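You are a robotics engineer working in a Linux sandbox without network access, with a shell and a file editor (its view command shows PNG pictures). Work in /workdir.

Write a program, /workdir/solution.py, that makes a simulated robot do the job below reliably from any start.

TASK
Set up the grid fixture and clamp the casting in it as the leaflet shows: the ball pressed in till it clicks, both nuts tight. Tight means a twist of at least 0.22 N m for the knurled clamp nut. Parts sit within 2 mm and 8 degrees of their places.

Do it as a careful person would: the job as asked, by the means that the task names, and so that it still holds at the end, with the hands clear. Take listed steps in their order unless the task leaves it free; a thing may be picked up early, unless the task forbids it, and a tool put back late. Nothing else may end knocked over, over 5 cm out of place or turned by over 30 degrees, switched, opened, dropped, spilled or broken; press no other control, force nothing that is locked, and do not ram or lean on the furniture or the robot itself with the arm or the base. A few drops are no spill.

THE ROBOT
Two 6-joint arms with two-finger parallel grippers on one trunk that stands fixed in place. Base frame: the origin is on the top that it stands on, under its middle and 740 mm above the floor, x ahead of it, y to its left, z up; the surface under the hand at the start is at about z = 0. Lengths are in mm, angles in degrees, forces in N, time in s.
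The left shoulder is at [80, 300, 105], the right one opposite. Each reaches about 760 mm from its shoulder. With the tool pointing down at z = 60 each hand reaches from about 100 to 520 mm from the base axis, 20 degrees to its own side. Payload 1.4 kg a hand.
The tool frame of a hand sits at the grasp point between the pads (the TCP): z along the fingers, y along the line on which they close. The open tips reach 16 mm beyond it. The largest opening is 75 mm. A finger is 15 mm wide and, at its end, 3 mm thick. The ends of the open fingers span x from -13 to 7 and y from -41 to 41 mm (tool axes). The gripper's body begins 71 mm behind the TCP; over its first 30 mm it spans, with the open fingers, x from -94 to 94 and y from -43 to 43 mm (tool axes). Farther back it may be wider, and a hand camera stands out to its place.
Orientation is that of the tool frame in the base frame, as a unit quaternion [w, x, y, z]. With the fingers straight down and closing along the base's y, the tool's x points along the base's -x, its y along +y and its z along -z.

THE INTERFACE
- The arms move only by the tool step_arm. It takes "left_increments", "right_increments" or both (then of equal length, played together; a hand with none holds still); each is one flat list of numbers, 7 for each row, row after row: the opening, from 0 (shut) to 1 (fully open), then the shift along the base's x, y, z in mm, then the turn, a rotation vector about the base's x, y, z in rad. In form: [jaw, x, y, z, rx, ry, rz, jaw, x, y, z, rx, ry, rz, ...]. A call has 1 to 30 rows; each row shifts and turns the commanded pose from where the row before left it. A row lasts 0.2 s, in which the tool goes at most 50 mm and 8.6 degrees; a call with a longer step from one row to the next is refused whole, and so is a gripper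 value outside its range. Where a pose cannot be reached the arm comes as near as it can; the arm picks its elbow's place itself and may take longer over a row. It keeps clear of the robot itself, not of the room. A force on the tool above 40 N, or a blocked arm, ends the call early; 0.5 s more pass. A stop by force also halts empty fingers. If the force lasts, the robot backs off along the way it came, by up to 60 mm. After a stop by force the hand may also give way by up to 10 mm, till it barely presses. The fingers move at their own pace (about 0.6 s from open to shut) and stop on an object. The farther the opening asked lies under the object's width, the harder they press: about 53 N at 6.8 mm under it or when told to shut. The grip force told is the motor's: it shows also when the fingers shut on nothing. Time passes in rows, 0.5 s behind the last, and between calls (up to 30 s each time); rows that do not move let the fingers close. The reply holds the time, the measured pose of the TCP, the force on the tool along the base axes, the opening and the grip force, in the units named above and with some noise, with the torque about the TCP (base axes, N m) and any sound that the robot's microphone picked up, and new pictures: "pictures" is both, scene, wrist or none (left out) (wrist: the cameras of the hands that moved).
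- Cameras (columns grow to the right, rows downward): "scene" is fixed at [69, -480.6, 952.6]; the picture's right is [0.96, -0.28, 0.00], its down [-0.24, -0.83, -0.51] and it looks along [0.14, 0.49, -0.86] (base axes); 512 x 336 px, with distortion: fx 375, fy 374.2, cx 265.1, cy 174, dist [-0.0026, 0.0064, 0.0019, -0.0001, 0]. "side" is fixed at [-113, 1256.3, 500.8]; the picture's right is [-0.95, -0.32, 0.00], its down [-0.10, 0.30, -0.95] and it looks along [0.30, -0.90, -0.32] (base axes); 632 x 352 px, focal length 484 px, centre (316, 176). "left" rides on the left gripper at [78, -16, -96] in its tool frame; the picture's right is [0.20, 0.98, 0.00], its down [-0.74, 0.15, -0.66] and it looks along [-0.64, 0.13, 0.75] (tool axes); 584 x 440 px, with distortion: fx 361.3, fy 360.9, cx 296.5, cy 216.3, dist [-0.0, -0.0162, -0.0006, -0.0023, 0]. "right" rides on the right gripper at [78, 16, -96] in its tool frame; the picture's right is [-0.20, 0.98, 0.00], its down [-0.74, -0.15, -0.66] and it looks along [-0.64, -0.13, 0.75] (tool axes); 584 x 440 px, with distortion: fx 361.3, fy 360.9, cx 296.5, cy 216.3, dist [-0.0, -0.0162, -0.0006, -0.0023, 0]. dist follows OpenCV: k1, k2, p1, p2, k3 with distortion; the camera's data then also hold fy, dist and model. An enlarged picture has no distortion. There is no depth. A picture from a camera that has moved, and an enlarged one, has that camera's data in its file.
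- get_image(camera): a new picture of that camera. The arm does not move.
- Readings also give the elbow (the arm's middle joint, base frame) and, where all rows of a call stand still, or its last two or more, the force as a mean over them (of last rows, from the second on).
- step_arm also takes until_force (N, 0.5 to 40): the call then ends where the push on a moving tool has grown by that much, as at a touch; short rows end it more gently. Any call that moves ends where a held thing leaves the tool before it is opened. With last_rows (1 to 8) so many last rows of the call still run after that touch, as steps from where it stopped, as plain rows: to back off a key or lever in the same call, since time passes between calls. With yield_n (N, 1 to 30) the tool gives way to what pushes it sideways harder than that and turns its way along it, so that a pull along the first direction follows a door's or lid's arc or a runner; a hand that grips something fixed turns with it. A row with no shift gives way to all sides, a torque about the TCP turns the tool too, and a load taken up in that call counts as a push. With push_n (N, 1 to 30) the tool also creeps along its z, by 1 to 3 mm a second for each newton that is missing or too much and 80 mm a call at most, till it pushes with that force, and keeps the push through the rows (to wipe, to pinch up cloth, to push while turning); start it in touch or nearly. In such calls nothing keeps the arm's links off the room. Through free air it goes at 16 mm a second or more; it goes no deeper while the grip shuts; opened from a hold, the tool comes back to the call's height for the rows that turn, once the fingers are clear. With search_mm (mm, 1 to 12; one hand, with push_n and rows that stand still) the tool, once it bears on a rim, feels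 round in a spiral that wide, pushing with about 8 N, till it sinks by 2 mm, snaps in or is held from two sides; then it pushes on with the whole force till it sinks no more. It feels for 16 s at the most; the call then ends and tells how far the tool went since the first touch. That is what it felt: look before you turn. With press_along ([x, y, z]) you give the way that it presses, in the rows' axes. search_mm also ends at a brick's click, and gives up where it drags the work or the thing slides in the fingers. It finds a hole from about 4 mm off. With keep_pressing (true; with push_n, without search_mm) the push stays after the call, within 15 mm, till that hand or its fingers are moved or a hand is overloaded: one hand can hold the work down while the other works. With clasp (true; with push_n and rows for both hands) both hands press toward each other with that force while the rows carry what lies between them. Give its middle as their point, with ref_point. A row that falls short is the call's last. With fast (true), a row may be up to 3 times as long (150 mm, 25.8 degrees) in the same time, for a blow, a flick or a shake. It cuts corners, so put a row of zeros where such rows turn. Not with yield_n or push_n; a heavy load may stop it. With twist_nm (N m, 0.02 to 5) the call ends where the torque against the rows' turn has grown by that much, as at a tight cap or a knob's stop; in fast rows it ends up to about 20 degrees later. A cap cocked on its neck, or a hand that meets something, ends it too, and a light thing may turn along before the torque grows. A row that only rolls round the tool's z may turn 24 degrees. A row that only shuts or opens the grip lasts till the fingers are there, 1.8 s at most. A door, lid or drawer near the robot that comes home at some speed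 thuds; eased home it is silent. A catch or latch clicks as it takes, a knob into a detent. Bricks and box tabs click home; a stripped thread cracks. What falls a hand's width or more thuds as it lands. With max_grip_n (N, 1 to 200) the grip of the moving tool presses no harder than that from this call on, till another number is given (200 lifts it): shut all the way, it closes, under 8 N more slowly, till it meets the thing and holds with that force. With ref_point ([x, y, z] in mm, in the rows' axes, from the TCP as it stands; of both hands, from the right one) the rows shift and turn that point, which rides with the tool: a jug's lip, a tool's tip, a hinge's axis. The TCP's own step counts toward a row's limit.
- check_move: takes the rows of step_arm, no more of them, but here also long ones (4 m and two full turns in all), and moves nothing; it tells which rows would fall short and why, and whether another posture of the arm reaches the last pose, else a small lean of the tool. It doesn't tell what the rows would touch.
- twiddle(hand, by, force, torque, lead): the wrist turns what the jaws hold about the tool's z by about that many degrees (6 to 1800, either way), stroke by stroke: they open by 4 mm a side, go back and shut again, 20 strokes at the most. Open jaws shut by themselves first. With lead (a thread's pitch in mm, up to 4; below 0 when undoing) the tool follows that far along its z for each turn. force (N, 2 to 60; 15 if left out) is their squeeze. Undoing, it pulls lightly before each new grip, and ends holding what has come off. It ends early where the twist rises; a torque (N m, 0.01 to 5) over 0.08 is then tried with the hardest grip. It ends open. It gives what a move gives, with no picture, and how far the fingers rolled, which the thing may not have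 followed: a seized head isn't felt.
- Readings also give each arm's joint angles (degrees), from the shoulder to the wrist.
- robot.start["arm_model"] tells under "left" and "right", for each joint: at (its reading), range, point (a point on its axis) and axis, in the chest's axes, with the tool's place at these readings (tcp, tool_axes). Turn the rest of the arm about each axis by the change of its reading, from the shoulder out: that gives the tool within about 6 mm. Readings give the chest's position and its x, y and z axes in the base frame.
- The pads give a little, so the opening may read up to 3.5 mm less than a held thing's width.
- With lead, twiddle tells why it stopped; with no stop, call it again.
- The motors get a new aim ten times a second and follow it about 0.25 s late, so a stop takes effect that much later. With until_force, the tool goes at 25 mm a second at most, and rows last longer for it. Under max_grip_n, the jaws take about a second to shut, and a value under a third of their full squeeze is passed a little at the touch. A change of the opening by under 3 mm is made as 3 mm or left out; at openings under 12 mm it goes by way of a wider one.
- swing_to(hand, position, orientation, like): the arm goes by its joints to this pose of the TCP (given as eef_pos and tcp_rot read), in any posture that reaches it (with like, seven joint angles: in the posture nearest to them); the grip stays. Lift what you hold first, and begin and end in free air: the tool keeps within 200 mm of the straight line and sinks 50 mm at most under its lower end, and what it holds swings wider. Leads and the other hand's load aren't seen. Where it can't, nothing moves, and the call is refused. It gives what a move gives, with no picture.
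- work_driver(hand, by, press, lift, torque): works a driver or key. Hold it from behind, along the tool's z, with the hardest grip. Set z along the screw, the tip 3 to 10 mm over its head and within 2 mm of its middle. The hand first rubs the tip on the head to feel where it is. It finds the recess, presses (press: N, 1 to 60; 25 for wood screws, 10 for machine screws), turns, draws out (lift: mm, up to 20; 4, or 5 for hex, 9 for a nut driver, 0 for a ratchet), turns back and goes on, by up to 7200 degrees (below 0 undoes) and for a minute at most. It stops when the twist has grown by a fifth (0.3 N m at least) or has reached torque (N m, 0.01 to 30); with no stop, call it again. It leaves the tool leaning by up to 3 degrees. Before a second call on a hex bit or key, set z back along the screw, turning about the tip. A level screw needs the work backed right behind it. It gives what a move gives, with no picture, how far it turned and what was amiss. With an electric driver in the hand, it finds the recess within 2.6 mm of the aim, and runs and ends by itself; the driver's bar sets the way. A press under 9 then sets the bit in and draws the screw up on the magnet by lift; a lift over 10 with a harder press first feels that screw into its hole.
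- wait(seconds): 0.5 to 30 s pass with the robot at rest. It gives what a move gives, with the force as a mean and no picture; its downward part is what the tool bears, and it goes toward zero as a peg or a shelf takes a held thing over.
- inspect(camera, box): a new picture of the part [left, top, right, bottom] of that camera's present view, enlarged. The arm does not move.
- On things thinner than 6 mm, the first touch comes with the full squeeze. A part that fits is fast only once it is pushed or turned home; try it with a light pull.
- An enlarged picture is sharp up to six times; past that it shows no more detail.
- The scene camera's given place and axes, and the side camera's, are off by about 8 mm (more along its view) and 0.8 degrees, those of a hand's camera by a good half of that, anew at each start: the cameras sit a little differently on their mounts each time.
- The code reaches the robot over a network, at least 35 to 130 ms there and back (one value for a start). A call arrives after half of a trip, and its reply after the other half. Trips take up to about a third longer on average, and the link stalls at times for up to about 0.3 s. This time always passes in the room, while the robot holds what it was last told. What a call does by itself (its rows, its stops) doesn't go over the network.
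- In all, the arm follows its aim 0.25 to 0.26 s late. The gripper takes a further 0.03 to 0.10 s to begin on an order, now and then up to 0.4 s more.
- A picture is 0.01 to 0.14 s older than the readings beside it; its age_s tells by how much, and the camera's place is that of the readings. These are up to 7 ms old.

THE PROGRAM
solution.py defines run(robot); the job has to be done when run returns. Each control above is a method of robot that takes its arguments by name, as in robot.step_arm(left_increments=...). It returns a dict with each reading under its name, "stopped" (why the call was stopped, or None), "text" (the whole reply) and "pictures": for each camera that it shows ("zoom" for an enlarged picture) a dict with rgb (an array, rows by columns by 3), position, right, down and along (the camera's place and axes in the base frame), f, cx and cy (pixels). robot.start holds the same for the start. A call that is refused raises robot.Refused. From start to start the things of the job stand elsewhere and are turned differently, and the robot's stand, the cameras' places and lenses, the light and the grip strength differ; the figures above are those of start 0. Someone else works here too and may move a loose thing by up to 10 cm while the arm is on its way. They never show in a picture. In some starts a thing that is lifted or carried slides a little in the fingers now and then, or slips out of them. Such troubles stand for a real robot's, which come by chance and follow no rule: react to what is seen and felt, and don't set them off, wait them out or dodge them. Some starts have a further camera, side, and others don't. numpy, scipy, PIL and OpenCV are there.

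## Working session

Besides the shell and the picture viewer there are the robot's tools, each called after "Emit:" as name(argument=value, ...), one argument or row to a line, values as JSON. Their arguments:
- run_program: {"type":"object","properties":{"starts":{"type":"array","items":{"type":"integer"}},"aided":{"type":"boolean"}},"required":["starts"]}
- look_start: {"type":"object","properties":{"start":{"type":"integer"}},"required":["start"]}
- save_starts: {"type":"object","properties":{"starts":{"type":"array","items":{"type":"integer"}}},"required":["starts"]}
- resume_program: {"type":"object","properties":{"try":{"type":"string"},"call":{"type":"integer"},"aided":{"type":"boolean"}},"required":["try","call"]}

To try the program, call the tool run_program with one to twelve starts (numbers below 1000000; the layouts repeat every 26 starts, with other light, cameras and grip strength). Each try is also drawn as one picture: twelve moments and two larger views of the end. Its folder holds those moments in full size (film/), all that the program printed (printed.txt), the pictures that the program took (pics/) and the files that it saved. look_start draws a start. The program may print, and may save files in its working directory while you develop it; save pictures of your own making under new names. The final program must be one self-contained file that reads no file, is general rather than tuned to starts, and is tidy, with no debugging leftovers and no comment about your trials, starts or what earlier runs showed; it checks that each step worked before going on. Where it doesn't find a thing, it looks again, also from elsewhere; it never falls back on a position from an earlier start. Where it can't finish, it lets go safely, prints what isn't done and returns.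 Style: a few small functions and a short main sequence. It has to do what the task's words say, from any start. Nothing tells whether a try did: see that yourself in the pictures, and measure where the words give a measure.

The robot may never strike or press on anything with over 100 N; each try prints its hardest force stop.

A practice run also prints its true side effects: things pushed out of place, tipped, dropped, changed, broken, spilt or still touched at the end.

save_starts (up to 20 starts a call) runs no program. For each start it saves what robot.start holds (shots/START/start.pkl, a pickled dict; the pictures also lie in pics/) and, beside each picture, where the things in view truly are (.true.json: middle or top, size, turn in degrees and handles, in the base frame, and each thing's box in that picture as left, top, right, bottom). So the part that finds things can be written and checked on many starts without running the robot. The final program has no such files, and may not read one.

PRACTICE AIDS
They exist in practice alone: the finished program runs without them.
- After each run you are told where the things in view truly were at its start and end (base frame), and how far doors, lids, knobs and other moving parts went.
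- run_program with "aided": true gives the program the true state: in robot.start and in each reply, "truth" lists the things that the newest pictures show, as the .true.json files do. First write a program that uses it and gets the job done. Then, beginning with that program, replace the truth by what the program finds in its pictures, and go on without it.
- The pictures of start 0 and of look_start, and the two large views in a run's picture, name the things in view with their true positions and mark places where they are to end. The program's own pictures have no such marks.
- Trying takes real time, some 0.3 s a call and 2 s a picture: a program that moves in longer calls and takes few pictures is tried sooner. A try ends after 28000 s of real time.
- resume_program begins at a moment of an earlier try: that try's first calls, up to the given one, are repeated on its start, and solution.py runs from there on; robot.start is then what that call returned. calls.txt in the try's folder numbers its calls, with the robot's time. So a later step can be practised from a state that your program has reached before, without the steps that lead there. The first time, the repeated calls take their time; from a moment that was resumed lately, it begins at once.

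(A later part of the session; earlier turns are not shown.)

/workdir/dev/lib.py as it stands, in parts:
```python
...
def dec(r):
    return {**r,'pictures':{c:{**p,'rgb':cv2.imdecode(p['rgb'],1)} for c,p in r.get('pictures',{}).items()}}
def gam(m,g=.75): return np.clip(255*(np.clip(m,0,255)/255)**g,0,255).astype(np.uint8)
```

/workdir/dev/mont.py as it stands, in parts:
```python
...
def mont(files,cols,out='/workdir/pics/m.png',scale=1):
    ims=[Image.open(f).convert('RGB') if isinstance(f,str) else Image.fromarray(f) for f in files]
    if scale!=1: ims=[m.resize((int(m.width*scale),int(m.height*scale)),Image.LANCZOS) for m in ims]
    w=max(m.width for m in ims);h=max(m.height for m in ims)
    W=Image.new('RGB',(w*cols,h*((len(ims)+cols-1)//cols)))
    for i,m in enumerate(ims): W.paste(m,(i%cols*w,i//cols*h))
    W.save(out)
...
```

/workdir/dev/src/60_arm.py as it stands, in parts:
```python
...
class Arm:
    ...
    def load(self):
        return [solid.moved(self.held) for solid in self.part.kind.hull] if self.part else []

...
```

```bash
cd /workdir/dev; cat src/30_picture.py src/50_plate.py src/55_spot.py; cat build.py rec.py sm.py
```

```text
# ---------------------------------------------------------------- pictures

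HUES = {"red": (358, 22, 0.36), "yellow": (52, 15, 0.38), "brass": (54, 16, 0.36),
        "blue": (216, 22, 0.36), "green": (136, 24, 0.3), "wood": (35, 15, 0.24)}
BENCH = np.array([0.87, 1.0, 0.89])


def greyness(rgb):
    """From -1 for the bench's green to 1 for steel, paper and black."""
    return np.clip((0.045 - np.log(rgb + 4) @ np.float32([-0.5, 1, -0.5])) / 0.035, -1, 1)


def likeness(rgb, paint):
    """How well colours fit a paint: from 0 to 1 for a hue, else by their brightness."""
    if paint not in HUES:
        brightness = 1.5 * np.log(rgb.sum(-1) + 20)
        return brightness if paint == "bright" else 0.2 * greyness(rgb) - brightness
    hsv = cv2.cvtColor(np.ascontiguousarray(rgb, np.float32), cv2.COLOR_RGB2HSV)
    hue, width, saturation = HUES[paint]
    off = np.abs((hsv[..., 0] - hue + 180) % 360 - 180)
    chroma = hsv[..., 1] * hsv[..., 2] / (hsv[..., 2] + 4)
    return np.clip((width - off) / 8 + 0.5, 0, 1) * np.clip((chroma - saturation) / 0.16 + 0.5, 0, 1)


def balance(rgb):
    """The gains that give the green bench its known colour."""
    colours = rgb.reshape(-1, 3) + 1.0
    colours = colours[colours[:, 1] > 60] / colours[colours[:, 1] > 60, 1:2]
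    return BENCH / np.median(colours[(colours[:, 0] < 0.97) & (colours.sum(1) < 2.86)], 0)


class Picture:
    """An undistorted, colour-balanced picture with the camera's pose and the solids in its way."""

    def __init__(self, data, gains):
        self.pose, self.screens, self.focal = np.eye(4), [], data["f"]
        self.lens = np.array([[data["f"], 0, data["cx"] - 0.5],
                              [0, data.get("fy", data["f"]), data["cy"] - 0.5], [0, 0, 1]])
        rgb = data["rgb"].astype(np.float32)
        self.size = np.array(rgb.shape[1::-1])
        if data.get("dist") is not None:
            maps = cv2.initUndistortRectifyMap(self.lens, np.array(data["dist"], float), None,
                                               self.lens, tuple(self.size), cv2.CV_32FC1)
            rgb = cv2.remap(rgb, *maps, cv2.INTER_LINEAR, borderMode=cv2.BORDER_REPLICATE)
        self.rgb = cv2.GaussianBlur(rgb * np.float32(gains), (0, 0), 0.6)

    @property
    def eye(self):
        return self.pose[:3, 3]

    def project(self, points):
        local = (points - self.eye) @ self.pose[:3, :3] @ self.lens.T
        return local[..., :2] / np.maximum(local[..., 2:], 1.0)

    def on_level(self, pixels, z):
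        """Where the rays through these pixels meet the height z."""
        pixels = np.asarray(pixels, float)
        rays = np.concatenate([pixels, np.ones(pixels.shape[:-1] + (1,))], -1)
        rays = rays @ inv(self.lens).T @ self.pose[:3, :3].T
        return self.eye + rays * (z - self.eye[2]) / np.minimum(rays[..., 2:], -1e-3)

    def holds(self, pixels, border=2):
        return ((pixels > border) & (pixels < self.size - 1 - border)).all(-1)

    def shows(self, points, screens, border=3):
        """Whether these points are in plain view, near enough and not seen too flatly."""
        rays = self.eye - points
        seen = self.holds(self.project(points), border) & (norm(rays, axis=-1) < np.minimum(540, 1.8 * rays[..., 2]))
        for solid in self.screens + screens:
            seen[seen] = ~solid.hides(points[seen], self.eye, 5)
        return seen

    def sample(self, pixels):
        return cv2.remap(self.rgb, np.float32(pixels), None, cv2.INTER_LINEAR,
                         borderMode=cv2.BORDER_REPLICATE)

    def scale(self, point):
        """Pixels to a millimetre at this point."""
        return self.focal / max((point - self.eye) @ self.pose[:3, 2], 1.0)

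    def grain(self, point):
        """The finest detail worth looking for at this point, in mm."""
        return max(1 / self.scale(point), 0.22)


@dataclass
class Fit:
    pose: np.ndarray
    support: float = 0.0       # the share of the model's edges that the picture bears out
    count: int = 0
    weight: np.ndarray = None  # the inverse covariance of a nudge of the pose


def find_edges(picture, shape, pose, reach):
    """How many grains the picture's edges lie outside the model's, and how a nudge moves those."""
    back = inv(pose)
    screens = [solid.moved(back) for solid in picture.screens]
    grain = picture.grain(pose[:3, 3])
    points, tangents, insides, paints = shape.edge_points(apply(back, picture.eye), screens, 3.5 * grain)
    pixel = grain * picture.scale(pose[:3, 3])
    points, tangents, insides = apply(pose, points), tangents @ pose[:3, :3].T, apply(pose, insides)
    pixels = picture.project(points)
    normals = unit(picture.project(points + 0.1 * tangents) - pixels) @ [[0, 1], [-1, 0]]
    normals *= np.sign(((pixels - picture.project(insides)) * normals).sum(1))[:, None]
    keep = picture.holds(pixels, 4)
    if keep.sum() < 12:
        return None
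    points, pixels, normals, paints = points[keep], pixels[keep], normals[keep], paints[keep]
    steps = np.arange(-np.ceil(reach) - 3, np.ceil(reach) + 4)
    colours = picture.sample(pixels[:, None] + normals[:, None] * steps[:, None] * pixel)
    slope = norm(colours[:, 3:-1] - colours[:, 1:-3], axis=2)
    score = np.sqrt(slope / (colours[:, 2:-2].sum(2) + 60))
    for paint in set(paints) - {"steel"}:
        fits = likeness(colours[paints == paint], paint)
        score[paints == paint] *= np.clip(1.5 * (fits[:, :-4] - fits[:, 4:]), 0, 1)
    before, middle, after = slope[:, :-2], slope[:, 1:-1], slope[:, 2:]
    score = score[:, 1:-1] * ((middle >= before) & (middle > after))
    best = (np.arange(len(score)), (score / (1 + (steps[3:-3] / reach) ** 2)).argmax(1))
    bend = np.minimum((before - 2 * middle + after)[best], -1e-6)
    gaps = steps[3:-3][best[1]] + np.clip(0.5 * (before - after)[best] / bend, -0.5, 0.5)
    trust = np.clip(score[best] / 0.15 - 0.7, 0, 1) * np.where(paints == "steel", 0.4, 1.0)
    along = np.stack([((picture.project(points + 0.01 * axis) - pixels) * normals).sum(1) / 0.01 / pixel
                      for axis in np.eye(3)], 1)
    return gaps, np.c_[along, np.cross(points - pose[:3, 3], along)], trust, paints


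def fit_pose(picture, shape, guess, slack, reach=3.0, axes=np.eye(4)):
    """Moves a shape onto its edges in the picture, starting within reach mm of them.

    slack tells how far the guess may be off: three shifts and three turns, in these axes.
    """
    axes = np.kron(np.eye(2), axes[:3, :3])
    pose, stiffness = guess, axes @ np.diag(np.array(slack, float) ** -2) @ axes.T
    first = np.clip(reach / picture.grain(guess[:3, 3]), 2.5, 45)
    for reach in np.r_[np.geomspace(first, 2.5, 5), 2]:
        edges = find_edges(picture, shape, pose, reach)
        if edges is None:
            return Fit(guess)
        gaps, rates, trust, paints = edges
        step, spread = np.zeros(6), 0.25 * reach
        for _ in range(4):
            share = trust / (1 + ((gaps - rates @ step) / (2 * spread)) ** 2) ** 2
            weighted = rates.T * share / spread ** 2 * min(1, 60 / len(gaps))
            step = np.linalg.solve(weighted @ rates + stiffness,
                                   weighted @ gaps - stiffness @ difference(pose, guess))
        pose = nudged(pose, step)
    met = trust * (np.abs(gaps - rates @ step) < 1.1)
    support = met.sum() / np.where(paints == "steel", 0.4, 1.0).sum()
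    return Fit(pose, support, int((met > 0.3).sum()), weighted @ rates)


# ---------------------------------------------------------------- finding the plate

def dark_holes(picture):
    """The middles of dark ellipses in the picture, and the colour of the ring round each."""
    value = picture.rgb.max(2)
    around = cv2.morphologyEx(value, cv2.MORPH_CLOSE, np.ones((41, 41), np.uint8))
    middles, rings = [], []
    for outline in cv2.findContours(np.uint8(value < 0.62 * around), cv2.RETR_LIST, cv2.CHAIN_APPROX_NONE)[0]:
        if len(outline) < 10 or not picture.holds(outline, 1).all():
            continue
        middle, (short, long), _ = cv2.fitEllipse(outline)
        if short > max(2, 0.3 * long) and abs(cv2.contourArea(outline) / (np.pi / 4 * short * long) - 1) < 0.08:
            colours = picture.sample(middle + 2.1 * (outline - np.array(middle)))
            fits = [paint for paint in RINGS if likeness(colours, paint).mean() > 0.4]
            middles.append(middle)
            rings.append(fits[0] if fits else "")
    return np.array(middles).reshape(-1, 2), np.array(rings, str)


def grow_grid(flat, rings, cells, seed):
    """Spreads a guess of the holes' grid cells out from a seed; gives the matches."""
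    paints = np.array([next((p for p in RINGS if tuple(hole) in RINGS[p]), "") for hole in HOLES])
    for radius, limit in ((1.6, 0.3), (2.5, 0.3), (4, 0.25), (9, 0.2), (9, 0.1)):
        gaps = norm(cells[:, None] - HOLES, axis=2)
        nearest = gaps.argmin(1)
        good = (gaps.min(1) < limit) & (norm(cells - seed, axis=1) < radius) & (paints[nearest] == rings)
        if good.sum() < 4 + radius // 2:
            return np.zeros(len(flat), bool), None
        if radius < 3:
            basis = np.c_[flat, np.ones(len(flat))]
            cells = basis @ np.linalg.lstsq(basis[good], HOLES[nearest[good]], rcond=None)[0]
        elif (mapping := cv2.findHomography(flat[good], np.float64(HOLES[nearest[good]]))[0]) is not None:
            cells = cv2.perspectiveTransform(flat[None], mapping)[0]
    return good, HOLES[nearest]


def spot_plate(picture):
    """The plate's pose from its holes and coloured rings alone, or None."""
    pixels, rings = dark_holes(picture)
    flat = picture.on_level(pixels, TOP)[:, :2]
    places = flat @ [1, 1j]
    best, match = 0, None
    for i in np.flatnonzero(rings != ""):
        steps = [step for step in places - places[i] if 0.7 < abs(step) / PITCH < 1.25]
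        for step, seed, quarter in itertools.product(steps[:2], RINGS[rings[i]], (1, 1j, -1, -1j)):
            cells = (places - places[i]) / step * quarter + complex(*seed)
            good, holes = grow_grid(flat, rings, np.c_[cells.real, cells.imag], seed)
            if good.sum() > max(best, 13) and (rings[good] != "").sum() >= 4:
                best, match = good.sum(), (PITCH * np.c_[holes[good], np.zeros(good.sum())], pixels[good])
    if match is None:
        return None
    _, rotation, position = cv2.solvePnP(*match, picture.lens, None, flags=cv2.SOLVEPNP_IPPE)
    pose = picture.pose @ motion(np.r_[position.ravel(), rotation.ravel()])
    return pose if pose[2, 2] > 0.95 else None


# ---------------------------------------------------------------- finding loose things

STEP = 3.0
CHART = np.stack(np.meshgrid(np.arange(-546, 547, STEP), np.arange(-345, 330, STEP), [-TOP]), -1)[:, :, 0]
STILL = 1e-3  # the slack of what is known not to move


def match_outline(evidence, solid, angles, least):
    """Poses on the chart, best first, where the evidence fills a solid's outline but not the band round it."""
    half, scores = int(solid.radius / STEP) + 6, []
    for angle in angles:
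        corners = apply(turn(2, angle), solid.rings[0])[:, :2] / STEP + half
        inside = cv2.fillConvexPoly(np.zeros((2 * half + 1,) * 2, np.float32), np.int32(16 * corners), 1, shift=4)
        band = cv2.dilate(inside, np.ones((9, 9))) - inside
        scores.append(cv2.filter2D(np.float32(evidence), -1, inside / inside.sum() - band / band.sum(),
                                   borderType=cv2.BORDER_CONSTANT))
    best, angles = np.max(scores, 0), angles[np.argmax(scores, 0)]
    peaks = (best > least) & (best == cv2.dilate(best, np.ones((half, half))))
    return (shift(CHART[peaks]) @ turn(2, angles[peaks]))[np.argsort(-best[peaks])]


def blobs(picture, paint):
    """The middles of the patches of this paint that are about as large as a small part."""
    middles = []
    mask = np.uint8(likeness(picture.rgb, paint) > 0.5)
    for outline in cv2.findContours(mask, cv2.RETR_EXTERNAL, cv2.CHAIN_APPROX_SIMPLE)[0]:
        moments = cv2.moments(cv2.convexHull(outline))
        middle = np.array([moments["m10"], moments["m01"]]) / max(moments["m00"], 1)
        if 60 < moments["m00"] / picture.scale(picture.on_level(middle, 20)) ** 2 < 1600:
            middles.append(middle)
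    return np.reshape(middles, (-1, 2))


def postures(kind, picture, pixel, level):
    """The poses in which a round part could rest at this level, or in a hole, with its body at this pixel."""
    poses = []
    for rest in kind.rests + [np.eye(4)] * int(level > 0):
        for angle in DEG * np.arange(0, 360, 360 if on_end(rest) else 30):
            pose = shift(0, 0, level) @ turn(2, angle) @ rest
            body = apply(pose, kind.grip)
            poses.append(shift(picture.on_level(pixel, body[2]) - body) @ pose)
    return poses


def on_end(pose):
    return abs(pose[2, 2]) > 0.5


def best_fit(picture, kind, guesses, reach):
    """The part that best bears out one of these guesses, or its reverse; upright ones are favoured."""
    if not kind.round:
        points = kind.hull[0].points
        guesses = guesses + [guess @ shift((points.min(0) + points.max(0)) * [1, 1, 0]) @ turn(2, np.pi)
                             for guess in guesses]
    parts = []
    for guess in guesses:
        tilt, spin = (STILL, STILL if kind.round else 0.3) if on_end(guess) else (0.03, 0.3)
        fit = fit_pose(picture, kind.shape, guess, [6, 6, 0.7, tilt, tilt, spin], reach)
        odd = kind is not BALL and guess[2, 2] < 0.5
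        parts.append(Part(kind, fit.pose, fit.support * fit.count / (fit.count + 2) - 0.1 * odd))
    return max(parts, key=lambda part: part.support)


import sys,glob,re,os
d=os.path.dirname(os.path.abspath(__file__))
s=''.join(open(f).read() for f in sorted(glob.glob(d+'/src/*.py')))
if sys.argv[1:]==['final']:
    s=re.sub(r'(?m)^ *note\(.*\n','',s).rstrip()+'\n'
else:
    for f in sys.argv[1:]:
        if ':' not in f: s+='\n'+open(f).read()
    s+=open(d+'/rec.py').read()
    for f in sys.argv[1:]:
        if ':' in f: s=s.replace('RESUME=None',f"RESUME=('/workdir/runs/{f.split(':')[0]}/log.pkl',{f.split(':')[1]})")
compile(s,'s','exec');open(d+'/../solution.py','w').write(s)

# ---- development recorder
import pickle as _pk, time as _tm, traceback as _tb
np.set_printoptions(precision=2,suppress=True,linewidth=200)
RESUME=None
def _dec(r): return {**r,'pictures':{c:{**p,'rgb':cv2.imdecode(p['rgb'],1)} for c,p in r.get('pictures',{}).items()}}
class Rec:
    def __init__(s,robot):
        s._r=robot;s.old=[]
        if RESUME:
            f=open(RESUME[0],'rb');s.old=[_pk.load(f) for _ in range(RESUME[1]+1)];robot.start=_dec(s.old[0][2])
        s.Refused=robot.Refused;s.start=robot.start;s.f=open('log.pkl','wb');s.n=0;s.txt=open('notes.txt','w');s.put('start',{},robot.start)
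    def put(s,name,k,r):
        r=dict(r);r['pictures']={c:{**p,'rgb':cv2.imencode('.png',p['rgb'],[cv2.IMWRITE_PNG_COMPRESSION,1])[1]} for c,p in (r.get('pictures') or {}).items()}
        _pk.dump((name,k,r),s.f);s.f.flush();s.last=r
    def __getattr__(s,name):
        def f(**k):
            s.n+=1
            try:
                if s.n<len(s.old):
                    assert s.old[s.n][0]==name,(s.n,name,s.old[s.n][0])
                    if 'refused' in s.old[s.n][2]: raise s.Refused(s.old[s.n][2]['refused'])
                    r=_dec(s.old[s.n][2])
                else: r=getattr(s._r,name)(**k)
            except s.Refused as e:
                s.put(name,k,{'refused':str(e)});note('REFUSED',name,e);raise
            s.put(name,k,r)
            x=[l for l in r['text'].split('\n') if not l.startswith(('left_','right_','time','chest','left joints','right joints'))]
            if name not in('inspect','get_image') and (x or r.get('stopped')): note('  >',name,r.get('stopped'),x)
            return r
        return f
REC=None
def note(*a):
    if REC is None: print(*a);return
    print(f"[{REC.n} {REC.last.get('time_s',0):.0f}]",*a,file=REC.txt,flush=True)
def tw(a,b): return difference(a,b)*[1,1,1,1/DEG,1/DEG,1/DEG]
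_run=run
def run(robot):
    global REC
    REC=Rec(robot);t=_tm.time();c=_tm.process_time()
    try: _run(REC)
    except Exception: note(_tb.format_exc());print(_tb.format_exc()[-600:])
    print('calls',REC.n,'real',round(_tm.time()-t),'cpu',round(_tm.process_time()-c))
"""Summary of runs: python3 sm.py 025"""
import sys,glob,re,numpy as np
for d in sorted(sum((glob.glob(f'/workdir/runs/{a}*') for a in sys.argv[1:]),[])):
    try: T=open(d+'/notes.txt').read().split('\n')
    except OSError: continue
    g=lambda p:[l for l in T if re.search(p,l)]
    sup=lambda p,i:[float(re.search(p+r'[a-z ]* ((?:-?[\d.]+ ?)+)',l).group(1).split()[i]) for l in g(p)]
    tries=[];n=0
    for l in T:
        if ' down ' in l: n+=1
        if ' leg ' in l and n: tries.append(n);n=0
    tries.append(n)
    mn=lambda v:min(v) if v else None
    print(d[14:],'tries',''.join(map(str,tries)),'legs',len(g(r'\] leg')),'min loose',mn(sup(r'\] loose',1)),'held',mn(sup(r'\]   held',0)),'plate',mn(sup(r'\]   plate',0)),'seated',mn(sup(r'\]   seated',0)),'press',[l.split()[3] for l in g(' press ')][-1:],'stock',len(g(r'^   [a-z]')))
    for l in g(r'TROUBLE|REFUSED|Traceback|Error|no photo|heard: (?!snap)')[:12]: print('     ',l[:170])
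```

```bash
cd /workdir/dev; cat lib.py fake.py off.py ed.py; cat exp/c1.py t46.py t47.py t39.py t43.py; ls exp; ls ../runs | tail -30
```

```text
import glob,os,pickle,sys
_d=os.path.dirname(os.path.abspath(__file__))
for _f in sorted(glob.glob(_d+'/src/*.py')):
    exec(compile(open(_f).read(),_f,'exec'))
from mont import mont
np.set_printoptions(precision=2,suppress=True,linewidth=170)
def draw(pic,shape,pose,im=None,s=1,col=(255,0,255)):
    if im is None: im=cv2.resize(np.clip(255*(pic.rgb/255)**.75,0,255).astype(np.uint8),None,fx=s,fy=s,interpolation=cv2.INTER_CUBIC)
    b=inv(pose)
    P,_,_,pa=shape.edge_points(apply(b,pic.eye),[x.moved(b) for x in pic.screens],max(.5,4/s/pic.scale(pose[:3,3])))
    for u,p in zip((pic.project(apply(pose,P))+.5)*s-.5,pa):
        if np.abs(u).max()<5000: cv2.circle(im,(int(round(u[0])),int(round(u[1]))),1 if s>1 else 0,(0,255,255) if p=='steel' else col,-1)
    return im
def crop(im,u,r):
    return cv2.getRectSubPix(im,(2*r,2*r),(float(round(u[0]))+.5,float(round(u[1]))+.5))
def note(*a): print(*a)
def tw(a,b): return difference(a,b)*[1,1,1,1/DEG,1/DEG,1/DEG]
def load(run):
    out=[]
    with open(glob.glob(f'/workdir/runs/{run}/log.pkl' if 'start' in run else f'/workdir/runs/{run}*/log.pkl')[0],'rb') as f:
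        while True:
            try: out.append(pickle.load(f))
            except EOFError: return out
def dec(r):
    return {**r,'pictures':{c:{**p,'rgb':cv2.imdecode(p['rgb'],1)} for c,p in r.get('pictures',{}).items()}}
def gam(m,g=.75): return np.clip(255*(np.clip(m,0,255)/255)**g,0,255).astype(np.uint8)
from lib import *
class Fake:
    class Refused(Exception): pass
    def __init__(s,n): s.start=pickle.load(open(f'../shots/{n}/start.pkl','rb'))
class End(BaseException): pass
class Replay:
    class Refused(Exception): pass
    def __init__(s,run,upto=10**9):
        s.L=load(run);s.start=dec(s.L[0][2]);s.n=0;s.upto=upto
    def __getattr__(s,name):
        def f(**k):
            s.n+=1
            if s.n>=len(s.L) or s.n>s.upto: raise End
            n,kk,r=s.L[s.n]
            if n!=name: print('MISMATCH',s.n,n,name);raise End
            if 'refused' in r: raise s.Refused(r['refused'])
            return dec(r)
        return f
def frame(tb,name):
    while tb:
        if tb.tb_frame.f_code.co_name==name: return tb.tb_frame.f_locals
        tb=tb.tb_next
from fake import *
import time,lib
def qpose(L,h):
    T=shift(L[h+'_eef_pos']);w,x,y,z=L[h+'_tcp_rot'];T[:3,:3]=Rotation.from_quat([x,y,z,w]).as_matrix();return T
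def mkpic(L,cal,name=None):
    h=L['h'];side=1 if h=='left' else -1
    q=joints_for(side,qpose(L,h));C=shift(L['cmd'][0]);C[:3,:3]=L['cmd'][1]
    lead=np.clip((joints_for(side,C)-q)/(.3*DEG),-1,1)
    p=Picture(list(L['pictures'].values())[0],[.97,1,1.11] if side>0 else [1.02,1,1.05])
    p.joints=(q,lead);p.side=side;p.width=L[h+'_grip_width']
    return cal.place(p)
def quiet():
    lib.note=lambda *a:None
def sub(f,a,b):
    import glob
    f=glob.glob(f'/workdir/dev/src/{f}*')[0]
    s=open(f).read();assert s.count(a)==1,(f,a,s.count(a));open(f,'w').write(s.replace(a,b))
def run(robot):
    cell=Cell(robot);out=[]
    for arm in cell.arms: arm.play(arm.rows([np.r_[arm.aim[0],arm.rest[1:]],arm.rest]))
    arm=cell.arms[1];side=-1
    arm.play(arm.rows([DEG*np.array([0,-10,95,70,0,0.])]*2));arm.aim=arm.joints
    rng=np.random.default_rng(1)
    q=rng.uniform(DEG*np.array([-60,-50,70,-20,-60,-115]),DEG*np.array([130,40,170,86,60,115]),(60000,6))
    el,_,T=links(side,q);ok=(T[:,2,3]>5)&(T[:,2,3]<200)&(T[:,2,2]<-.5)&(joint_room(q)>0);q,el,T=q[ok],el[ok],T[ok]
    S=hand(side,75)
    G=np.array([gaps_between(S,inv(el)@T,[UPPER_ARM],80),gaps_between(S,T,STANDS[4:],80),gaps_between(S,T,STANDS[:2],80)]).T
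    C=links(side,arm.aim)[2]
    for j in range(3):
        idx=np.flatnonzero((G[:,j]>0)&(G[:,j]<45)&(np.delete(G,j,1).min(1)>G[:,j]+(-5 if j<2 else 5)))[:110]
        for i in idx:
            way=links(side,np.linspace(arm.aim,q[i],5))[2]
            r=robot.check_move(right_increments=np.ravel([[1,*difference(*p)] for p in zip(way[1:],way)]).tolist())
            out.append((j,q[i],G[i],r['text']))
    _pk.dump(out,open('probe.pkl','wb'))
from off import *
import re
D=pickle.load(open('../runs/024_start1/probe.pkl','rb'))
print(D[0][3][:600]);print(D[5][3][:600])
for j in range(3):
    print('family',j)
    bad=[(g.round(),re.findall(r'row (\d): ([^;)]*)',t)[-1:]) for jj,q,g,t in D if jj==j and 'meet' in t]
    ok=[g for jj,q,g,t in D if jj==j and 'meet' not in t]
    print(' bad',sorted([(int(g[j]),int(np.delete(g,j).min())) for g,_ in bad])[::-1][:40])
    print(' ok',sorted([int(g[j]) for g in ok]))
from off import *
import re
D=pickle.load(open('../runs/024_start1/probe.pkl','rb'))
for j,q,g,t in D:
    if 'meet' in t and (j==2 or g[j]>10):
        el,wr,T=links(-1,q);rows=re.findall(r'row (\d): the arm would meet the robot.s body; short by ([\d.]+)',t)
        S=hand(-1,75)
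        gg=[gaps_between([s],T[None],STANDS[:2] if j==2 else STANDS[4:],99)[0] for s in S]
        gu=[gaps_between([s],(inv(el)@T)[None],[UPPER_ARM],99)[0] for s in S]
        print(j,g.round(),rows,(q/DEG).round(),'tcp',T[:3,3].round(),'wrist',wr[:3,3].round(),np.argmin(gg),np.argmin(gu))
from d17 import *
def world(n):
    cell,_=get(n)
    cell.floors,cell.furniture,ps=pickle.load(open(f'w_{n}.pkl','rb'))
    cell.parts=[Part(KINDS[k],p,s) for k,p,s in ps]
    for a in cell.arms: a.aim=a.rest
    return cell
if __name__=='__main__':
  for n in map(int,sys.argv[1:]):
    cell=world(n);print('== start',n)
    for kind in KINDS:
        while cell.free_places(kind):
            t=time.time()
            try: leg=choose_leg(cell,kind,0)
            except Trouble as e: print('TROUBLE',e);break
            leg.part.pose=leg.target;leg.part.place=leg.place
            if time.time()-t>2: print('   took',round(time.time()-t,1))
from t39 import *
for n in map(int,sys.argv[1:]):
    cell=world(n);o=[]
    cell.furniture[1]=PLATE.solids[1].moved(cell.plate);lib.note=lambda *a:None
    for kind in KINDS:
        while cell.free_places(kind):
            try: leg=choose_leg(cell,kind,0)
            except Trouble as e: o.append('TROUBLE');break
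            o.append(f"{kind.name.split()[-1]}:{leg.arm.name[0]}{leg.cost:.0f}"+('>' if leg.place is None else ''))
            leg.part.pose=leg.target;leg.part.place=leg.place
            if kind is NUT:
                a,g=best_stroke(cell,leg.part);o.append(f"[{a.name[0]}{len(g)}/{np.arccos(-g[0,2,2])/DEG:.0f}]")
    print(n,*o,flush=True)
c1.py
e1.py
e2.py
e3.py
e4.py
e5.py
e6.py
o1.py
pre.py
s2.py
survey.py
016_start8
017_start1
017_start11
017_start12
017_start13
017_start14
017_start16
017_start17
017_start5
017_start7
017_start8
018_start16
019_start17
020_start17
021_start17
022_start17
023_start0
023_start1
023_start8
024_start1
025_start1
025_start10
025_start11
025_start2
025_start3
025_start4
025_start5
025_start6
025_start7
025_start9
```

```bash
cd /workdir/dev; cp -r src src_v4; python3 sm.py 025; grep -v "^\[.*\]   \(over\|down\|home\|plate\)\|firm\|press" ../runs/025_start1/notes.txt | cut -c1-260 | sed -n '1,200p' | grep -v "sweep\|\] plate" | tail -70
```

```text
025_start1 tries 1143211110 legs 24 min loose 0.52 held 0.38 plate 0.96 seated 0.25 press ['25'] stock 13
      [246 668] TROUBLE the locating pin has slipped out
      [309 839] TROUBLE the left arm: stopped in row 4 (left hand): the held thing left the tool; the commanded pose is now the measured one
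      [414 1114] TROUBLE the right arm: a pose was out of reach
      [417 1120] TROUBLE the right arm: a pose was out of reach
      [420 1126] TROUBLE the right arm: a pose was out of reach
      [423 1132] TROUBLE the right arm: a pose was out of reach
      [426 1138] TROUBLE the right arm: a pose was out of reach
      [429 1143] TROUBLE the right arm: a pose was out of reach
      [432 1149] TROUBLE the right arm: a pose was out of reach
      [435 1155] TROUBLE the right arm: a pose was out of reach
      [438 1160] TROUBLE the right arm: a pose was out of reach
      [441 1166] TROUBLE the right arm: a pose was out of reach
025_start10 tries 1111113112111 legs 15 min loose 0.54 held 0.35 plate 0.83 seated 0.26 press ['25'] stock 13
      [243 652] TROUBLE the right arm: a pose was out of reach
      [372 0] TROUBLE the strap clamp is no longer where it was
025_start11 tries 121 legs 5 min loose 0.7 held 0.65 plate 0.98 seated 0.12 press [] stock 13
      [210 0] TROUBLE the rest pad did not sit in its place
      [278 0] TROUBLE no loose rest pad is to be seen
      [335 0] TROUBLE no loose rest pad is to be seen
      [401 0] TROUBLE no loose rest pad is to be seen
      [468 0] TROUBLE no loose rest pad is to be seen
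      [534 0] TROUBLE no loose rest pad is to be seen
      [606 0] TROUBLE no loose rest pad is to be seen
      [672 0] TROUBLE no loose rest pad is to be seen
      [739 0] TROUBLE no loose rest pad is to be seen
      [800 0] TROUBLE no loose rest pad is to be seen
025_start2 tries 1111111211111 legs 14 min loose 0.67 held 0.43 plate 0.84 seated 0.36 press ['25'] stock 12
025_start3 tries 20 legs 11 min loose 0.0 held 0.75 plate 1.0 seated 0.69 press [] stock 13
      [117 290] TROUBLE the left arm: stopped in row 5 (left hand): the held thing left the tool; the commanded pose is now the measured one
      [150 0] TROUBLE the rest pad is no longer where it was
      [162 0] TROUBLE the rest pad is no longer where it was
      [234 601] TROUBLE the right arm: a pose was out of reach
      [292 728] TROUBLE the right arm: a pose was out of reach
      [342 848] TROUBLE the right arm: a pose was out of reach
      [408 996] TROUBLE the right arm: a pose was out of reach
      [464 1119] TROUBLE the right arm: a pose was out of reach
      [517 1240] TROUBLE the right arm: a pose was out of reach
      [567 1356] TROUBLE the right arm: a pose was out of reach
025_start4 tries 1131121431111 legs 13 min loose 0.68 held 0.43 plate 0.86 seated 0.36 press ['20'] stock 12
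025_start5 tries 15531 legs 8 min loose 0.52 held 0.47 plate 0.94 seated 0.33 press [] stock 13
      [99 0] TROUBLE the rest pad is no longer where it was
      [176 476] TROUBLE the rest pad did not go into its place
      [230 652] TROUBLE the rest pad did not go into its place
      [288 832] TROUBLE the right arm: stopped in row 1 (right hand): the held thing left the tool; the commanded pose is now the measured one
      [349 0] TROUBLE no loose rest pad is to be seen
      [413 0] TROUBLE no loose rest pad is to be seen
      [481 0] TROUBLE no loose rest pad is to be seen
      [557 0] TROUBLE no loose rest pad is to be seen
      [591 0] TROUBLE the rest pad did not sit in its place
      [669 0] TROUBLE no loose rest pad is to be seen
025_start6 tries 11313120 legs 21 min loose 0.51 held 0.58 plate 0.98 seated 0.46 press [] stock 12
      [151 0] TROUBLE the rest pad is no longer where it was
      [176 468] TROUBLE the left arm: stopped in row 4 (left hand): the held thing left the tool; the commanded pose is now the measured one
      [332 925] TROUBLE the fingers missed the tooling ball
      [338 0] TROUBLE the tooling ball can't be gripped where it lies
      [343 0] TROUBLE the tooling ball can't be gripped where it lies
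      [346 0] TROUBLE the tooling ball can't be gripped where it lies
      [349 0] TROUBLE the tooling ball can't be gripped where it lies
      [352 0] TROUBLE the tooling ball can't be gripped where it lies
      [355 0] TROUBLE the tooling ball can't be gripped where it lies
      [358 0] TROUBLE the tooling ball can't be gripped where it lies
      [361 0] TROUBLE the tooling ball can't be gripped where it lies
      [364 0] TROUBLE the tooling ball can't be gripped where it lies
025_start7 tries 2211211411110 legs 24 min loose 0.54 held 0.36 plate 0.96 seated 0.33 press ['25'] stock 12
      [271 0] TROUBLE the tooling ball is no longer where it was
      [581 1512] TROUBLE the clamp nut can't be gripped where it lies
      [586 0] TROUBLE the clamp nut can't be gripped where it lies
      [592 1571] TROUBLE the right arm: stopped in row 12 (right hand): the arm was blocked (arm near the robot's body); the commanded pose is now the measured one
      [595 1585] TROUBLE the right arm: a pose was out of reach
      [598 1599] TROUBLE the right arm: a pose was out of reach
      [601 1612] TROUBLE the right arm: a pose was out of reach
      [604 1625] TROUBLE the right arm: a pose was out of reach
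      [607 1638] TROUBLE the right arm: a pose was out of reach
      [610 1651] TROUBLE the right arm: a pose was out of reach
      [613 1664] TROUBLE the right arm: a pose was out of reach
025_start9 tries 2133212111111 legs 20 min loose 0.46 held 0.56 plate 0.8 seated 0.3 press ['30'] stock 13
      [135 329] TROUBLE the left arm: stopped in row 4 (left hand): the held thing left the tool; the commanded pose is now the measured one
      [193 0] TROUBLE the rest pad is no longer where it was
[257 0] loose heel post 0.82 0.7 [-1.07  0.01  0.05  0.   -0.01  0.  ]
[258 693]   at grip 36 [-0.36  0.59  1.57 -0.22 -0.18 -0.07] [-0.6 -0.1  0.2]
[263 0]   held 0.77 231 [-0.39  0.62  0.03  0.05  0.19 -0.01]
[271 0]   held 0.76 224 [-0.07  0.02  0.13 -0.    0.09  0.  ]
[281 0]   seated heel post 0.6 177 [ 0.66 -0.24  0.08 -0.4  -0.75 -0.  ]
[281 0] leg heel post 23.0 left from [410.44 231.93  20.26] 1 tilt 25 to [ 345.1  -150.21   22.  ] 1 tilt 25
[285 0] loose heel post 0.87 0.81 [ 1.02  1.05 -0.32  0.02  0.01  0.  ]
[286 773]   at grip 36 [ 0.22 -0.72  0.56  0.16 -0.49 -0.11] [0.4 0.4 0.6]
[291 0]   held 0.74 235 [ 0.01  0.52 -1.02  0.05  0.35 -0.03]
[301 0]   seated heel post 0.82 155 [ 0.26 -0.01 -0.74 -0.58  1.75  0.  ]
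[301 0] leg tooling ball 240.0 left from [323.4  148.29   8.38] 0 tilt 15 to [189.33 146.83   9.  ] 0 tilt 15
[305 0] loose tooling ball 0.7 0.6 [ 1.11  0.13 -0.67 -0.09  0.19 -0.07]
[306 834]   at grip 24 [-0.07 -0.53  0.95  0.13 -0.04 -0.14] [ 0.6 -0.9 -1.2]
[309 839]   > step_arm stopped in row 4 (left hand): the held thing left the tool; the commanded pose is now the measured one ['stopped in row 4 (left hand): the held thing left the tool; the commanded pose is now the measured one']
[309 839] TROUBLE the left arm: stopped in row 4 (left hand): the held thing left the tool; the commanded pose is now the measured one
[314 0] leg tooling ball 102.0 left from [366.2  129.01   9.03] 0 tilt 21 to [124.34 145.58   9.  ] 0 tilt 20
[318 0] loose tooling ball 0.68 0.66 [ -10.25    1.88   -0.49   -8.59 -169.45  -39.03]
[318 0] leg tooling ball 90.0 left from [369.89 130.41   7.53] 0 tilt 14 to [192.81 -33.13   9.  ] 0 tilt 10
[322 0] loose tooling ball 0.52 0.81 [-1.48 -0.49 -0.29 -0.   -0.51  0.07]
[323 885]   at grip 26 [ 0.76  0.27  2.33 -0.23 -0.38 -0.03] [ 1.7 -0.1  0.7]
[328 0]   held 0.72 243 [ 0.11  0.68 -2.44 -0.12  3.35 -0.53]
[331 906] leg tooling ball 30.0 right from [192.94 -40.13   9.  ] 0 tilt 45 to [ 284.53 -121.38   22.  ] 1 tilt 45
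[337 0] loose tooling ball 0.45 0.77 [-2.    3.38  0.35  0.07  0.   -0.14]
[338 928]   at grip 36 [-0.58 -0.68  0.12 -0.05  0.16  0.05] [-0.9  0.3 -1.5]
[343 0]   held 0.38 92 [ 1.15 -0.11 -0.56  0.36  1.84  0.39]
[351 0]   seated tooling ball 0.46 113 [-0.05 -0.05  2.57  0.25  0.02 -0.  ]
[355 0]   seated tooling ball 0.26 94 [ 0.07 -0.83  2.04 -0.93 -0.2   0.  ]
[364 994]   > step_arm None ['heard: snap']
[367 0]   seated tooling ball 0.25 91 [ 0.33 -0.83  1.11 -0.58 -0.4   0.  ]
[372 0]   seated tooling ball 0.42 147 [-0.27 -0.67  1.91  0.09 -0.31 -0.  ]
[372 0] leg casting 20.0 right from [ 415.55 -290.67   16.3 ] 1 tilt 5 to [342.78 -30.23  36.  ] 1 tilt 5
[376 0] loose casting 0.68 0.7 [ 1.99  1.39 -0.26  0.05 -0.01 -0.04]
[377 1018]   at grip 62 [-0.78  0.75  3.21  0.09 -0.27 -0.13] [-1.7 -0.4 -0.7]
[382 0]   held 0.54 336 [ 0.91  0.51 -0.94 -0.71  0.57  0.14]
[392 0]   seated casting 0.6 320 [-0.81 -0.1  -1.37 -0.52 -0.17  0.78]
[392 0] leg strap clamp 20.0 right from [170.93  50.19   6.44] 1 tilt 0 to [ 344.52 -120.22   43.  ] 1 tilt 0
[396 0] loose strap clamp 0.87 0.88 [-0.72  0.22  0.2  -0.01 -0.02 -0.06]
[397 1073]   at grip 51 [-0.66  0.3   2.95  0.38 -0.15 -0.28] [-0.6 -0.5  0.2]
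[402 0]   held 0.67 121 [ 0.46 -0.12  3.59  0.5   0.64 -0.04]
[412 0]   seated strap clamp 0.68 167 [ 0.46 -0.83 -1.44 -0.27 -0.18 -0.19]
[412 0] leg strap clamp 38.0 right from [ 137.11 -200.88    6.87] 1 tilt 15 to [341.04  59.75  43.  ] 1 tilt 15
[414 1114]   > step_arm None ["right hand out of reach, approached as far as the arm can: row 2 (row 2: the arm would meet the robot's body; short by 3.0 mm and 1.0 degrees)"]
[414 1114] TROUBLE the right arm: a pose was out of reach
[416 1118] leg strap clamp 40.0 right from [ 137.11 -200.88    6.87] 1 tilt 15 to [341.04  59.75  43.  ] 1 tilt 15
[417 1120]   > step_arm None ["right hand out of reach, approached as far as the arm can: row 2 (row 2: the arm would meet the robot's body; short by 19.0 mm and 0.0 degrees)"]
[417 1120] TROUBLE the right arm: a pose was out of reach
[419 1124] leg strap clamp 40.0 right from [ 137.11 -200.88    6.87] 1 tilt 20 to [341.04  59.75  43.  ] 1 tilt 20
[420 1126]   > step_arm None ["right hand out of reach, approached as far as the arm can: row 6 (row 6: the arm would meet the robot's body; short by 10.0 mm and 2.0 degrees)"]
[420 1126] TROUBLE the right arm: a pose was out of reach
[422 1130] leg strap clamp 45.0 right from [ 137.11 -200.88    6.87] 1 tilt 20 to [341.04  59.75  43.  ] 1 tilt 20
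[423 1132]   > step_arm None ["right hand out of reach, approached as far as the arm can: row 4 (row 4: the arm would meet the robot's body; short by 9.0 mm and 2.0 degrees)"]
[423 1132] TROUBLE the right arm: a pose was out of reach
[425 1136] leg strap clamp 50.0 right from [ 137.11 -200.88    6.87] 1 tilt 15 to [341.04  59.75  43.  ] 1 tilt 15
[426 1138]   > step_arm None ["right hand out of reach, approached as far as the arm can: row 2 (row 2: the arm would meet the robot's body; short by 13.0 mm and 1.0 degrees)"]
[426 1138] TROUBLE the right arm: a pose was out of reach
[428 1142] leg strap clamp 46.0 right from [ 137.11 -200.88    6.87] 1 tilt 15 to [341.04  59.75  43.  ] 1 tilt 15
[429 1143]   > step_arm None ["right hand out of reach, approached as far as the arm can: row 2 (row 2: the arm would meet the robot's body; short by 23.0 mm and 1.0 degrees)"]
[429 1143] TROUBLE the right arm: a pose was out of reach
[431 1148] leg strap clamp 49.0 right from [ 137.11 -200.88    6.87] 1 tilt 15 to [341.04  59.75  43.  ] 1 tilt 15
[432 1149]   > step_arm None ["right hand out of reach, approached as far as the arm can: row 2 (row 2: the arm would meet the robot's body; short by 5.0 mm and 0.0 degrees)"]
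[432 1149] TROUBLE the right arm: a pose was out of reach
[434 1153] leg strap clamp 58.0 right from [ 137.11 -200.88    6.87] 1 tilt 20 to [341.04  59.75  43.  ] 1 tilt 20
[435 1155]   > step_arm None ["right hand out of reach, approached as far as the arm can: row 6 (row 6: the arm would meet the robot's body; short by 8.0 mm and 1.0 degrees)"]
[435 1155] TROUBLE the right arm: a pose was out of reach
[437 1159] leg strap clamp 63.0 right from [ 137.11 -200.88    6.87] 1 tilt 15 to [341.04  59.75  43.  ] 1 tilt 15
[438 1160]   > step_arm None ["right hand out of reach, approached as far as the arm can: row 2 (row 2: the arm would meet the robot's body; short by 15.0 mm and 1.0 degrees)"]
[438 1160] TROUBLE the right arm: a pose was out of reach
[440 1165] leg strap clamp 51.0 right from [ 137.11 -200.88    6.87] 1 tilt 15 to [341.04  59.75  43.  ] 1 tilt 15
[441 1166]   > step_arm None ["right hand out of reach, approached as far as the arm can: row 2 (row 2: the arm would meet the robot's body; short by 22.0 mm and 1.0 degrees)"]
[441 1166] TROUBLE the right arm: a pose was out of reach
```

```bash
cd /workdir/dev; grep -v "^\[.*\]   \(over\|down\|home\|plate\)\|firm\|press" ../runs/025_start7/notes.txt | cut -c1-230 | grep -v "sweep\|\] plate" | grep -n "leg\|TROUBLE\|step_arm\|^   \|loose" | tail -90
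```

```text
3:   strap clamp 0.69 [ 433.65 -216.64    6.12] 1 
4:   rest pad 0.80 [413.67 130.35  20.84] 1 
5:   rest pad 0.77 [473.69 138.13  20.78] 1 
6:   tooling ball 0.78 [178.62  66.74   8.69] -0 
7:   clamp nut 0.93 [ 206.53 -132.36   13.44] 1 
8:   locating pin 0.79 [495.74 -91.98  21.06] 1 
9:   rest pad 0.75 [322.48 114.06  21.06] 1 
10:   heel post 0.71 [240.49 205.53  20.94] 1 
11:   locating pin 0.74 [144.16 263.38  20.95] 1 
12:   heel post 0.67 [304.6  469.51  20.75] 1 
13:   casting 0.78 [ 411.12 -336.6    16.36] 1 
14:   strap clamp 0.94 [ 280.48 -401.5     6.8 ] 1
15:[102 0] leg rest pad 19.0 left from [473.69 138.13  20.78] 1 tilt 10 to [322.01 -38.61  22.  ] 1 tilt 10
16:[107 0] loose rest pad 0.74 0.86 [-1.47  1.45  0.26  0.01 -0.01  0.  ]
21:[130 0] leg rest pad 19.0 left from [413.67 130.35  20.84] 1 tilt 10 to [352.51  21.14  22.  ] 1 tilt 10
22:[134 0] loose rest pad 0.72 0.89 [-0.34  1.12  0.03 -0.01  0.01 -0.  ]
27:[157 0] leg rest pad 30.0 right from [322.48 114.06  21.06] 1 tilt 15 to [351.51 -98.86  22.  ] 1 tilt 15
28:[163 0] loose rest pad 0.53 0.85 [-1.65  0.74  1.05  0.02  0.01  0.  ]
32:[179 0] leg locating pin 19.0 right from [495.74 -91.98  21.06] 1 tilt 15 to [381.76 -69.11  22.  ] 1 tilt 15
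33:[183 0] loose locating pin 0.74 0.72 [ 2.48  0.62  0.08 -0.01 -0.01 -0.  ]
37:[199 0] leg locating pin 219.0 right from [144.16 263.38  20.95] 1 tilt 55 to [382.26  -9.11  22.  ] 1 tilt 55
38:[203 0] loose locating pin 0.45 0.7 [-0.42 -1.83  2.69  0.01  0.01  0.  ]
43:[226 0] leg heel post 19.0 left from [304.6  469.51  20.75] 1 tilt 5 to [353.02  81.13  22.  ] 1 tilt 5
44:[231 0] loose heel post 0.8 0.68 [ 0.64 -2.16 -0.03  0.02  0.01  0.  ]
48:[247 0] leg heel post 22.0 right from [240.49 205.53  20.94] 1 tilt 30 to [ 351.   -158.86   22.  ] 1 tilt 30
49:[253 0] loose heel post 0.82 0.7 [-0.69  2.48  0.39  0.    0.04  0.  ]
53:[268 0] leg tooling ball 57.0 right from [178.62  66.74   8.69] 0 tilt 1 to [138.02  82.94   9.  ] 0 tilt 0
54:[271 0] TROUBLE the tooling ball is no longer where it was
55:[271 0] leg tooling ball 59.0 right from [164.86  -3.41   8.16] 0 tilt 1 to [138.02  82.94   9.  ] 0 tilt 0
56:[275 0] loose tooling ball 0.62 0.69 [ 0.6   0.43 -1.38  0.18  0.98 -1.6 ]
59:[284 767] leg tooling ball 30.0 right from [137.96  75.94   9.  ] 0 tilt 45 to [ 291.26 -128.36   22.  ] 1 tilt 45
60:[288 0] loose tooling ball 0.45 0.73 [ 5.92  0.71  0.9   0.3  -0.   -0.31]
68:[335 907]   > step_arm None ['heard: snap']
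70:[338 0] leg casting 20.0 right from [ 411.12 -336.6    16.36] 1 tilt 15 to [352.01 -38.86  36.  ] 1 tilt 15
71:[342 0] loose casting 0.54 0.54 [ 3.72  0.88 -0.77 -0.03  0.01  0.34]
75:[358 0] leg strap clamp 22.0 right from [ 280.48 -401.5     6.8 ] 1 tilt 20 to [352.76  51.13  43.  ] 1 tilt 20
76:[362 0] loose strap clamp 0.94 0.92 [ 3.25 -0.28  0.18 -0.05 -0.01 -0.14]
80:[378 0] leg strap clamp 28.0 right from [ 433.65 -216.64    6.12] 1 tilt 5 to [ 351.26 -128.86   43.  ] 1 tilt 5
81:[382 0] loose strap clamp 0.9 0.89 [-0.45 -0.28  0.9  -0.01  0.01  0.01]
85:[432 0] leg clamp nut 18.0 right from [ 206.53 -132.36   13.44] 1 tilt 5 to [ 351.26 -128.86   62.  ] 1 tilt 5
86:[438 0] loose clamp nut 0.81 0.83 [ 0.61 -0.36  0.21  0.    0.02  0.  ]
105:[581 1512] leg clamp nut inf left from [ 155.89 -289.92   13.71] 1 tilt 175 to [352.76  51.13  62.  ] 1 tilt 175
106:[581 1512] TROUBLE the clamp nut can't be gripped where it lies
107:[586 0] leg clamp nut inf left from [ 155.89 -289.2    13.24] 1 tilt 175 to [352.76  51.13  62.  ] 1 tilt 175
108:[586 0] TROUBLE the clamp nut can't be gripped where it lies
109:[589 0] leg clamp nut 282.0 right from [ 157.24 -288.73   13.29] 1 tilt 30 to [352.76  51.13  62.  ] 1 tilt 30
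110:[592 1571]   > step_arm stopped in row 12 (right hand): the arm was blocked (arm near the robot's body); the commanded pose is now the measured one ['stops so far: 1', "stopped in row 12 (right hand): the arm was blocked (arm near
111:[592 1571] TROUBLE the right arm: stopped in row 12 (right hand): the arm was blocked (arm near the robot's body); the commanded pose is now the measured one
112:[593 1572]   > step_arm None ['stops so far: 1']
113:[594 1575]   > step_arm None ['stops so far: 1']
114:[594 1575] leg clamp nut 283.0 right from [ 157.24 -288.73   13.29] 1 tilt 30 to [352.76  51.13  62.  ] 1 tilt 30
115:[595 1585]   > step_arm None ["right hand out of reach, approached as far as the arm can: row 2 (row 2: the arm would meet the robot's body; short by 15.0 mm and 2.0 degrees)", 'stops so far: 1']
116:[595 1585] TROUBLE the right arm: a pose was out of reach
117:[596 1586]   > step_arm None ['stops so far: 1']
118:[597 1589]   > step_arm None ['stops so far: 1']
119:[597 1589] leg clamp nut 292.0 right from [ 157.24 -288.73   13.29] 1 tilt 30 to [352.76  51.13  62.  ] 1 tilt 30
120:[598 1599]   > step_arm None ["right hand out of reach, approached as far as the arm can: row 1 (row 1: the arm would meet the robot's body; short by 13.0 mm and 1.0 degrees)", 'stops so far: 1']
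121:[598 1599] TROUBLE the right arm: a pose was out of reach
122:[599 1600]   > step_arm None ['stops so far: 1']
123:[600 1602]   > step_arm None ['stops so far: 1']
124:[600 1602] leg clamp nut 286.0 right from [ 157.24 -288.73   13.29] 1 tilt 30 to [352.76  51.13  62.  ] 1 tilt 30
125:[601 1612]   > step_arm None ["right hand out of reach, approached as far as the arm can: row 1 (row 1: the arm would meet the robot's body; short by 20.0 mm and 1.0 degrees)", 'stops so far: 1']
126:[601 1612] TROUBLE the right arm: a pose was out of reach
127:[602 1613]   > step_arm None ['stops so far: 1']
128:[603 1615]   > step_arm None ['stops so far: 1']
129:[603 1615] leg clamp nut 288.0 right from [ 157.24 -288.73   13.29] 1 tilt 30 to [352.76  51.13  62.  ] 1 tilt 30
130:[604 1625]   > step_arm None ["right hand out of reach, approached as far as the arm can: row 1 (row 1: the arm would meet the robot's body; short by 9.0 mm and 0.0 degrees)", 'stops so far: 1']
131:[604 1625] TROUBLE the right arm: a pose was out of reach
132:[605 1626]   > step_arm None ['stops so far: 1']
133:[606 1628]   > step_arm None ['stops so far: 1']
134:[606 1628] leg clamp nut 299.0 right from [ 157.24 -288.73   13.29] 1 tilt 30 to [352.76  51.13  62.  ] 1 tilt 30
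135:[607 1638]   > step_arm None ["right hand out of reach, approached as far as the arm can: row 1 (row 1: the arm would meet the robot's body; short by 16.0 mm and 1.0 degrees)", 'stops so far: 1']
136:[607 1638] TROUBLE the right arm: a pose was out of reach
137:[608 1640]   > step_arm None ['stops so far: 1']
138:[609 1641]   > step_arm None ['stops so far: 1']
139:[609 1641] leg clamp nut 290.0 right from [ 157.24 -288.73   13.29] 1 tilt 30 to [352.76  51.13  62.  ] 1 tilt 30
140:[610 1651]   > step_arm None ["right hand out of reach, approached as far as the arm can: row 1 (row 1: the arm would meet the robot's body; short by 16.0 mm and 1.0 degrees)", 'stops so far: 1']
141:[610 1651] TROUBLE the right arm: a pose was out of reach
142:[611 1652]   > step_arm None ['stops so far: 1']
143:[612 1654]   > step_arm None ['stops so far: 1']
144:[612 1654] leg clamp nut 303.0 right from [ 157.24 -288.73   13.29] 1 tilt 30 to [352.76  51.13  62.  ] 1 tilt 30
145:[613 1664]   > step_arm None ["right hand out of reach, approached as far as the arm can: row 1 (row 1: the arm would meet the robot's body; short by 18.0 mm and 1.0 degrees)", 'stops so far: 1']
146:[613 1664] TROUBLE the right arm: a pose was out of reach
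147:[614 1665]   > step_arm None ['stops so far: 1']
148:[615 1667]   > step_arm None ['stops so far: 1']
149:[616 1669]   > step_arm None ['stops so far: 1']
```

```bash
cd /workdir/dev; python3 - <<'E'
import pickle,collections,re
D=pickle.load(open('../runs/024_start1/probe.pkl','rb'))
c=collections.Counter(re.sub(r'[\d.]+','#',t) for *_,t in D)
for k,v in c.most_common(12): print(v,k[:700].replace('\n',' | '))
E
```

```text
274 every row is in reach
10 right hand would fall short: row # (row #: the arm would meet the robot's body; short by # mm and # degrees; another posture of the arm reaches the last pose)
9 right hand would fall short: row #, # (row #: the arm would meet the robot's body; short by # mm and # degrees; another posture of the arm reaches the last pose)
8 right hand would fall short: row # (row #: the arm would meet the robot's body; short by # mm and # degrees; no clear posture reaches the last pose from here)
6 right hand would fall short: row # (row #: the arm would meet the robot's body; short by # mm and # degrees; no clear posture reaches the last pose from here; it does with the tool turned by [-#, #, -#] degrees about the base axes)
5 right hand would fall short: row # (row #: the arm would meet the robot's body; short by # mm and # degrees; no clear posture reaches the last pose from here; it does with the tool turned by [-#, #, #] degrees about the base axes)
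3 right hand would fall short: row # (row #: the arm would meet the robot's body; short by # mm and # degrees; no clear posture reaches the last pose from here; it does with the tool turned by [-#, -#, #] degrees about the base axes)
3 right hand would fall short: row # (row #: the arm would meet the robot's body; short by # mm and # degrees; no clear posture reaches the last pose from here; it does with the tool turned by [#, #, -#] degrees about the base axes)
3 right hand would fall short: row #, # (row #: the arm would meet the robot's body; short by # mm and # degrees; no clear posture reaches the last pose from here; it does with the tool turned by [#, #, -#] degrees about the base axes)
2 right hand would fall short: row # (row #: the arm would meet the robot's body; short by # mm and # degrees; no clear posture reaches the last pose from here; it does with the tool turned by [#, -#, #] degrees about the base axes)
2 right hand would fall short: row #, # (row #: the arm would meet the robot's body; short by # mm and # degrees; no clear posture reaches the last pose from here; it does with the tool turned by [-#, #, -#] degrees about the base axes)
1 right hand would fall short: row #, # (row #: the arm would meet the robot's body; short by # mm and # degrees; no clear posture reaches the last pose from here; it does with the tool turned by [-#, -#, #] degrees about the base axes)
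```

```bash
cd /workdir/dev; python3 - <<'E'
from lib import *
L=load('025_start7')
ims=[]
for i in range(575,592):
    n,k,r=L[i]
    if r.get('pictures'):
        r=dec(r)
        for c,p in r['pictures'].items(): ims.append(gam(p['rgb']));print(i,c)
ims.append(cv2.resize(gam(dec(L[0][2])['pictures']['scene']['rgb']),(584,440)))
mont(ims[:6],3)
E
cat mont.py
```

```text
579 right
580 zoom
586 left
589 left
import sys
from PIL import Image
def mont(files,cols,out='/workdir/pics/m.png',scale=1):
    ims=[Image.open(f).convert('RGB') if isinstance(f,str) else Image.fromarray(f) for f in files]
    if scale!=1: ims=[m.resize((int(m.width*scale),int(m.height*scale)),Image.LANCZOS) for m in ims]
    w=max(m.width for m in ims);h=max(m.height for m in ims)
    W=Image.new('RGB',(w*cols,h*((len(ims)+cols-1)//cols)))
    for i,m in enumerate(ims): W.paste(m,(i%cols*w,i//cols*h))
    W.save(out)
if __name__=='__main__':
    mont(sys.argv[3:],int(sys.argv[1]),scale=float(sys.argv[2]))
```

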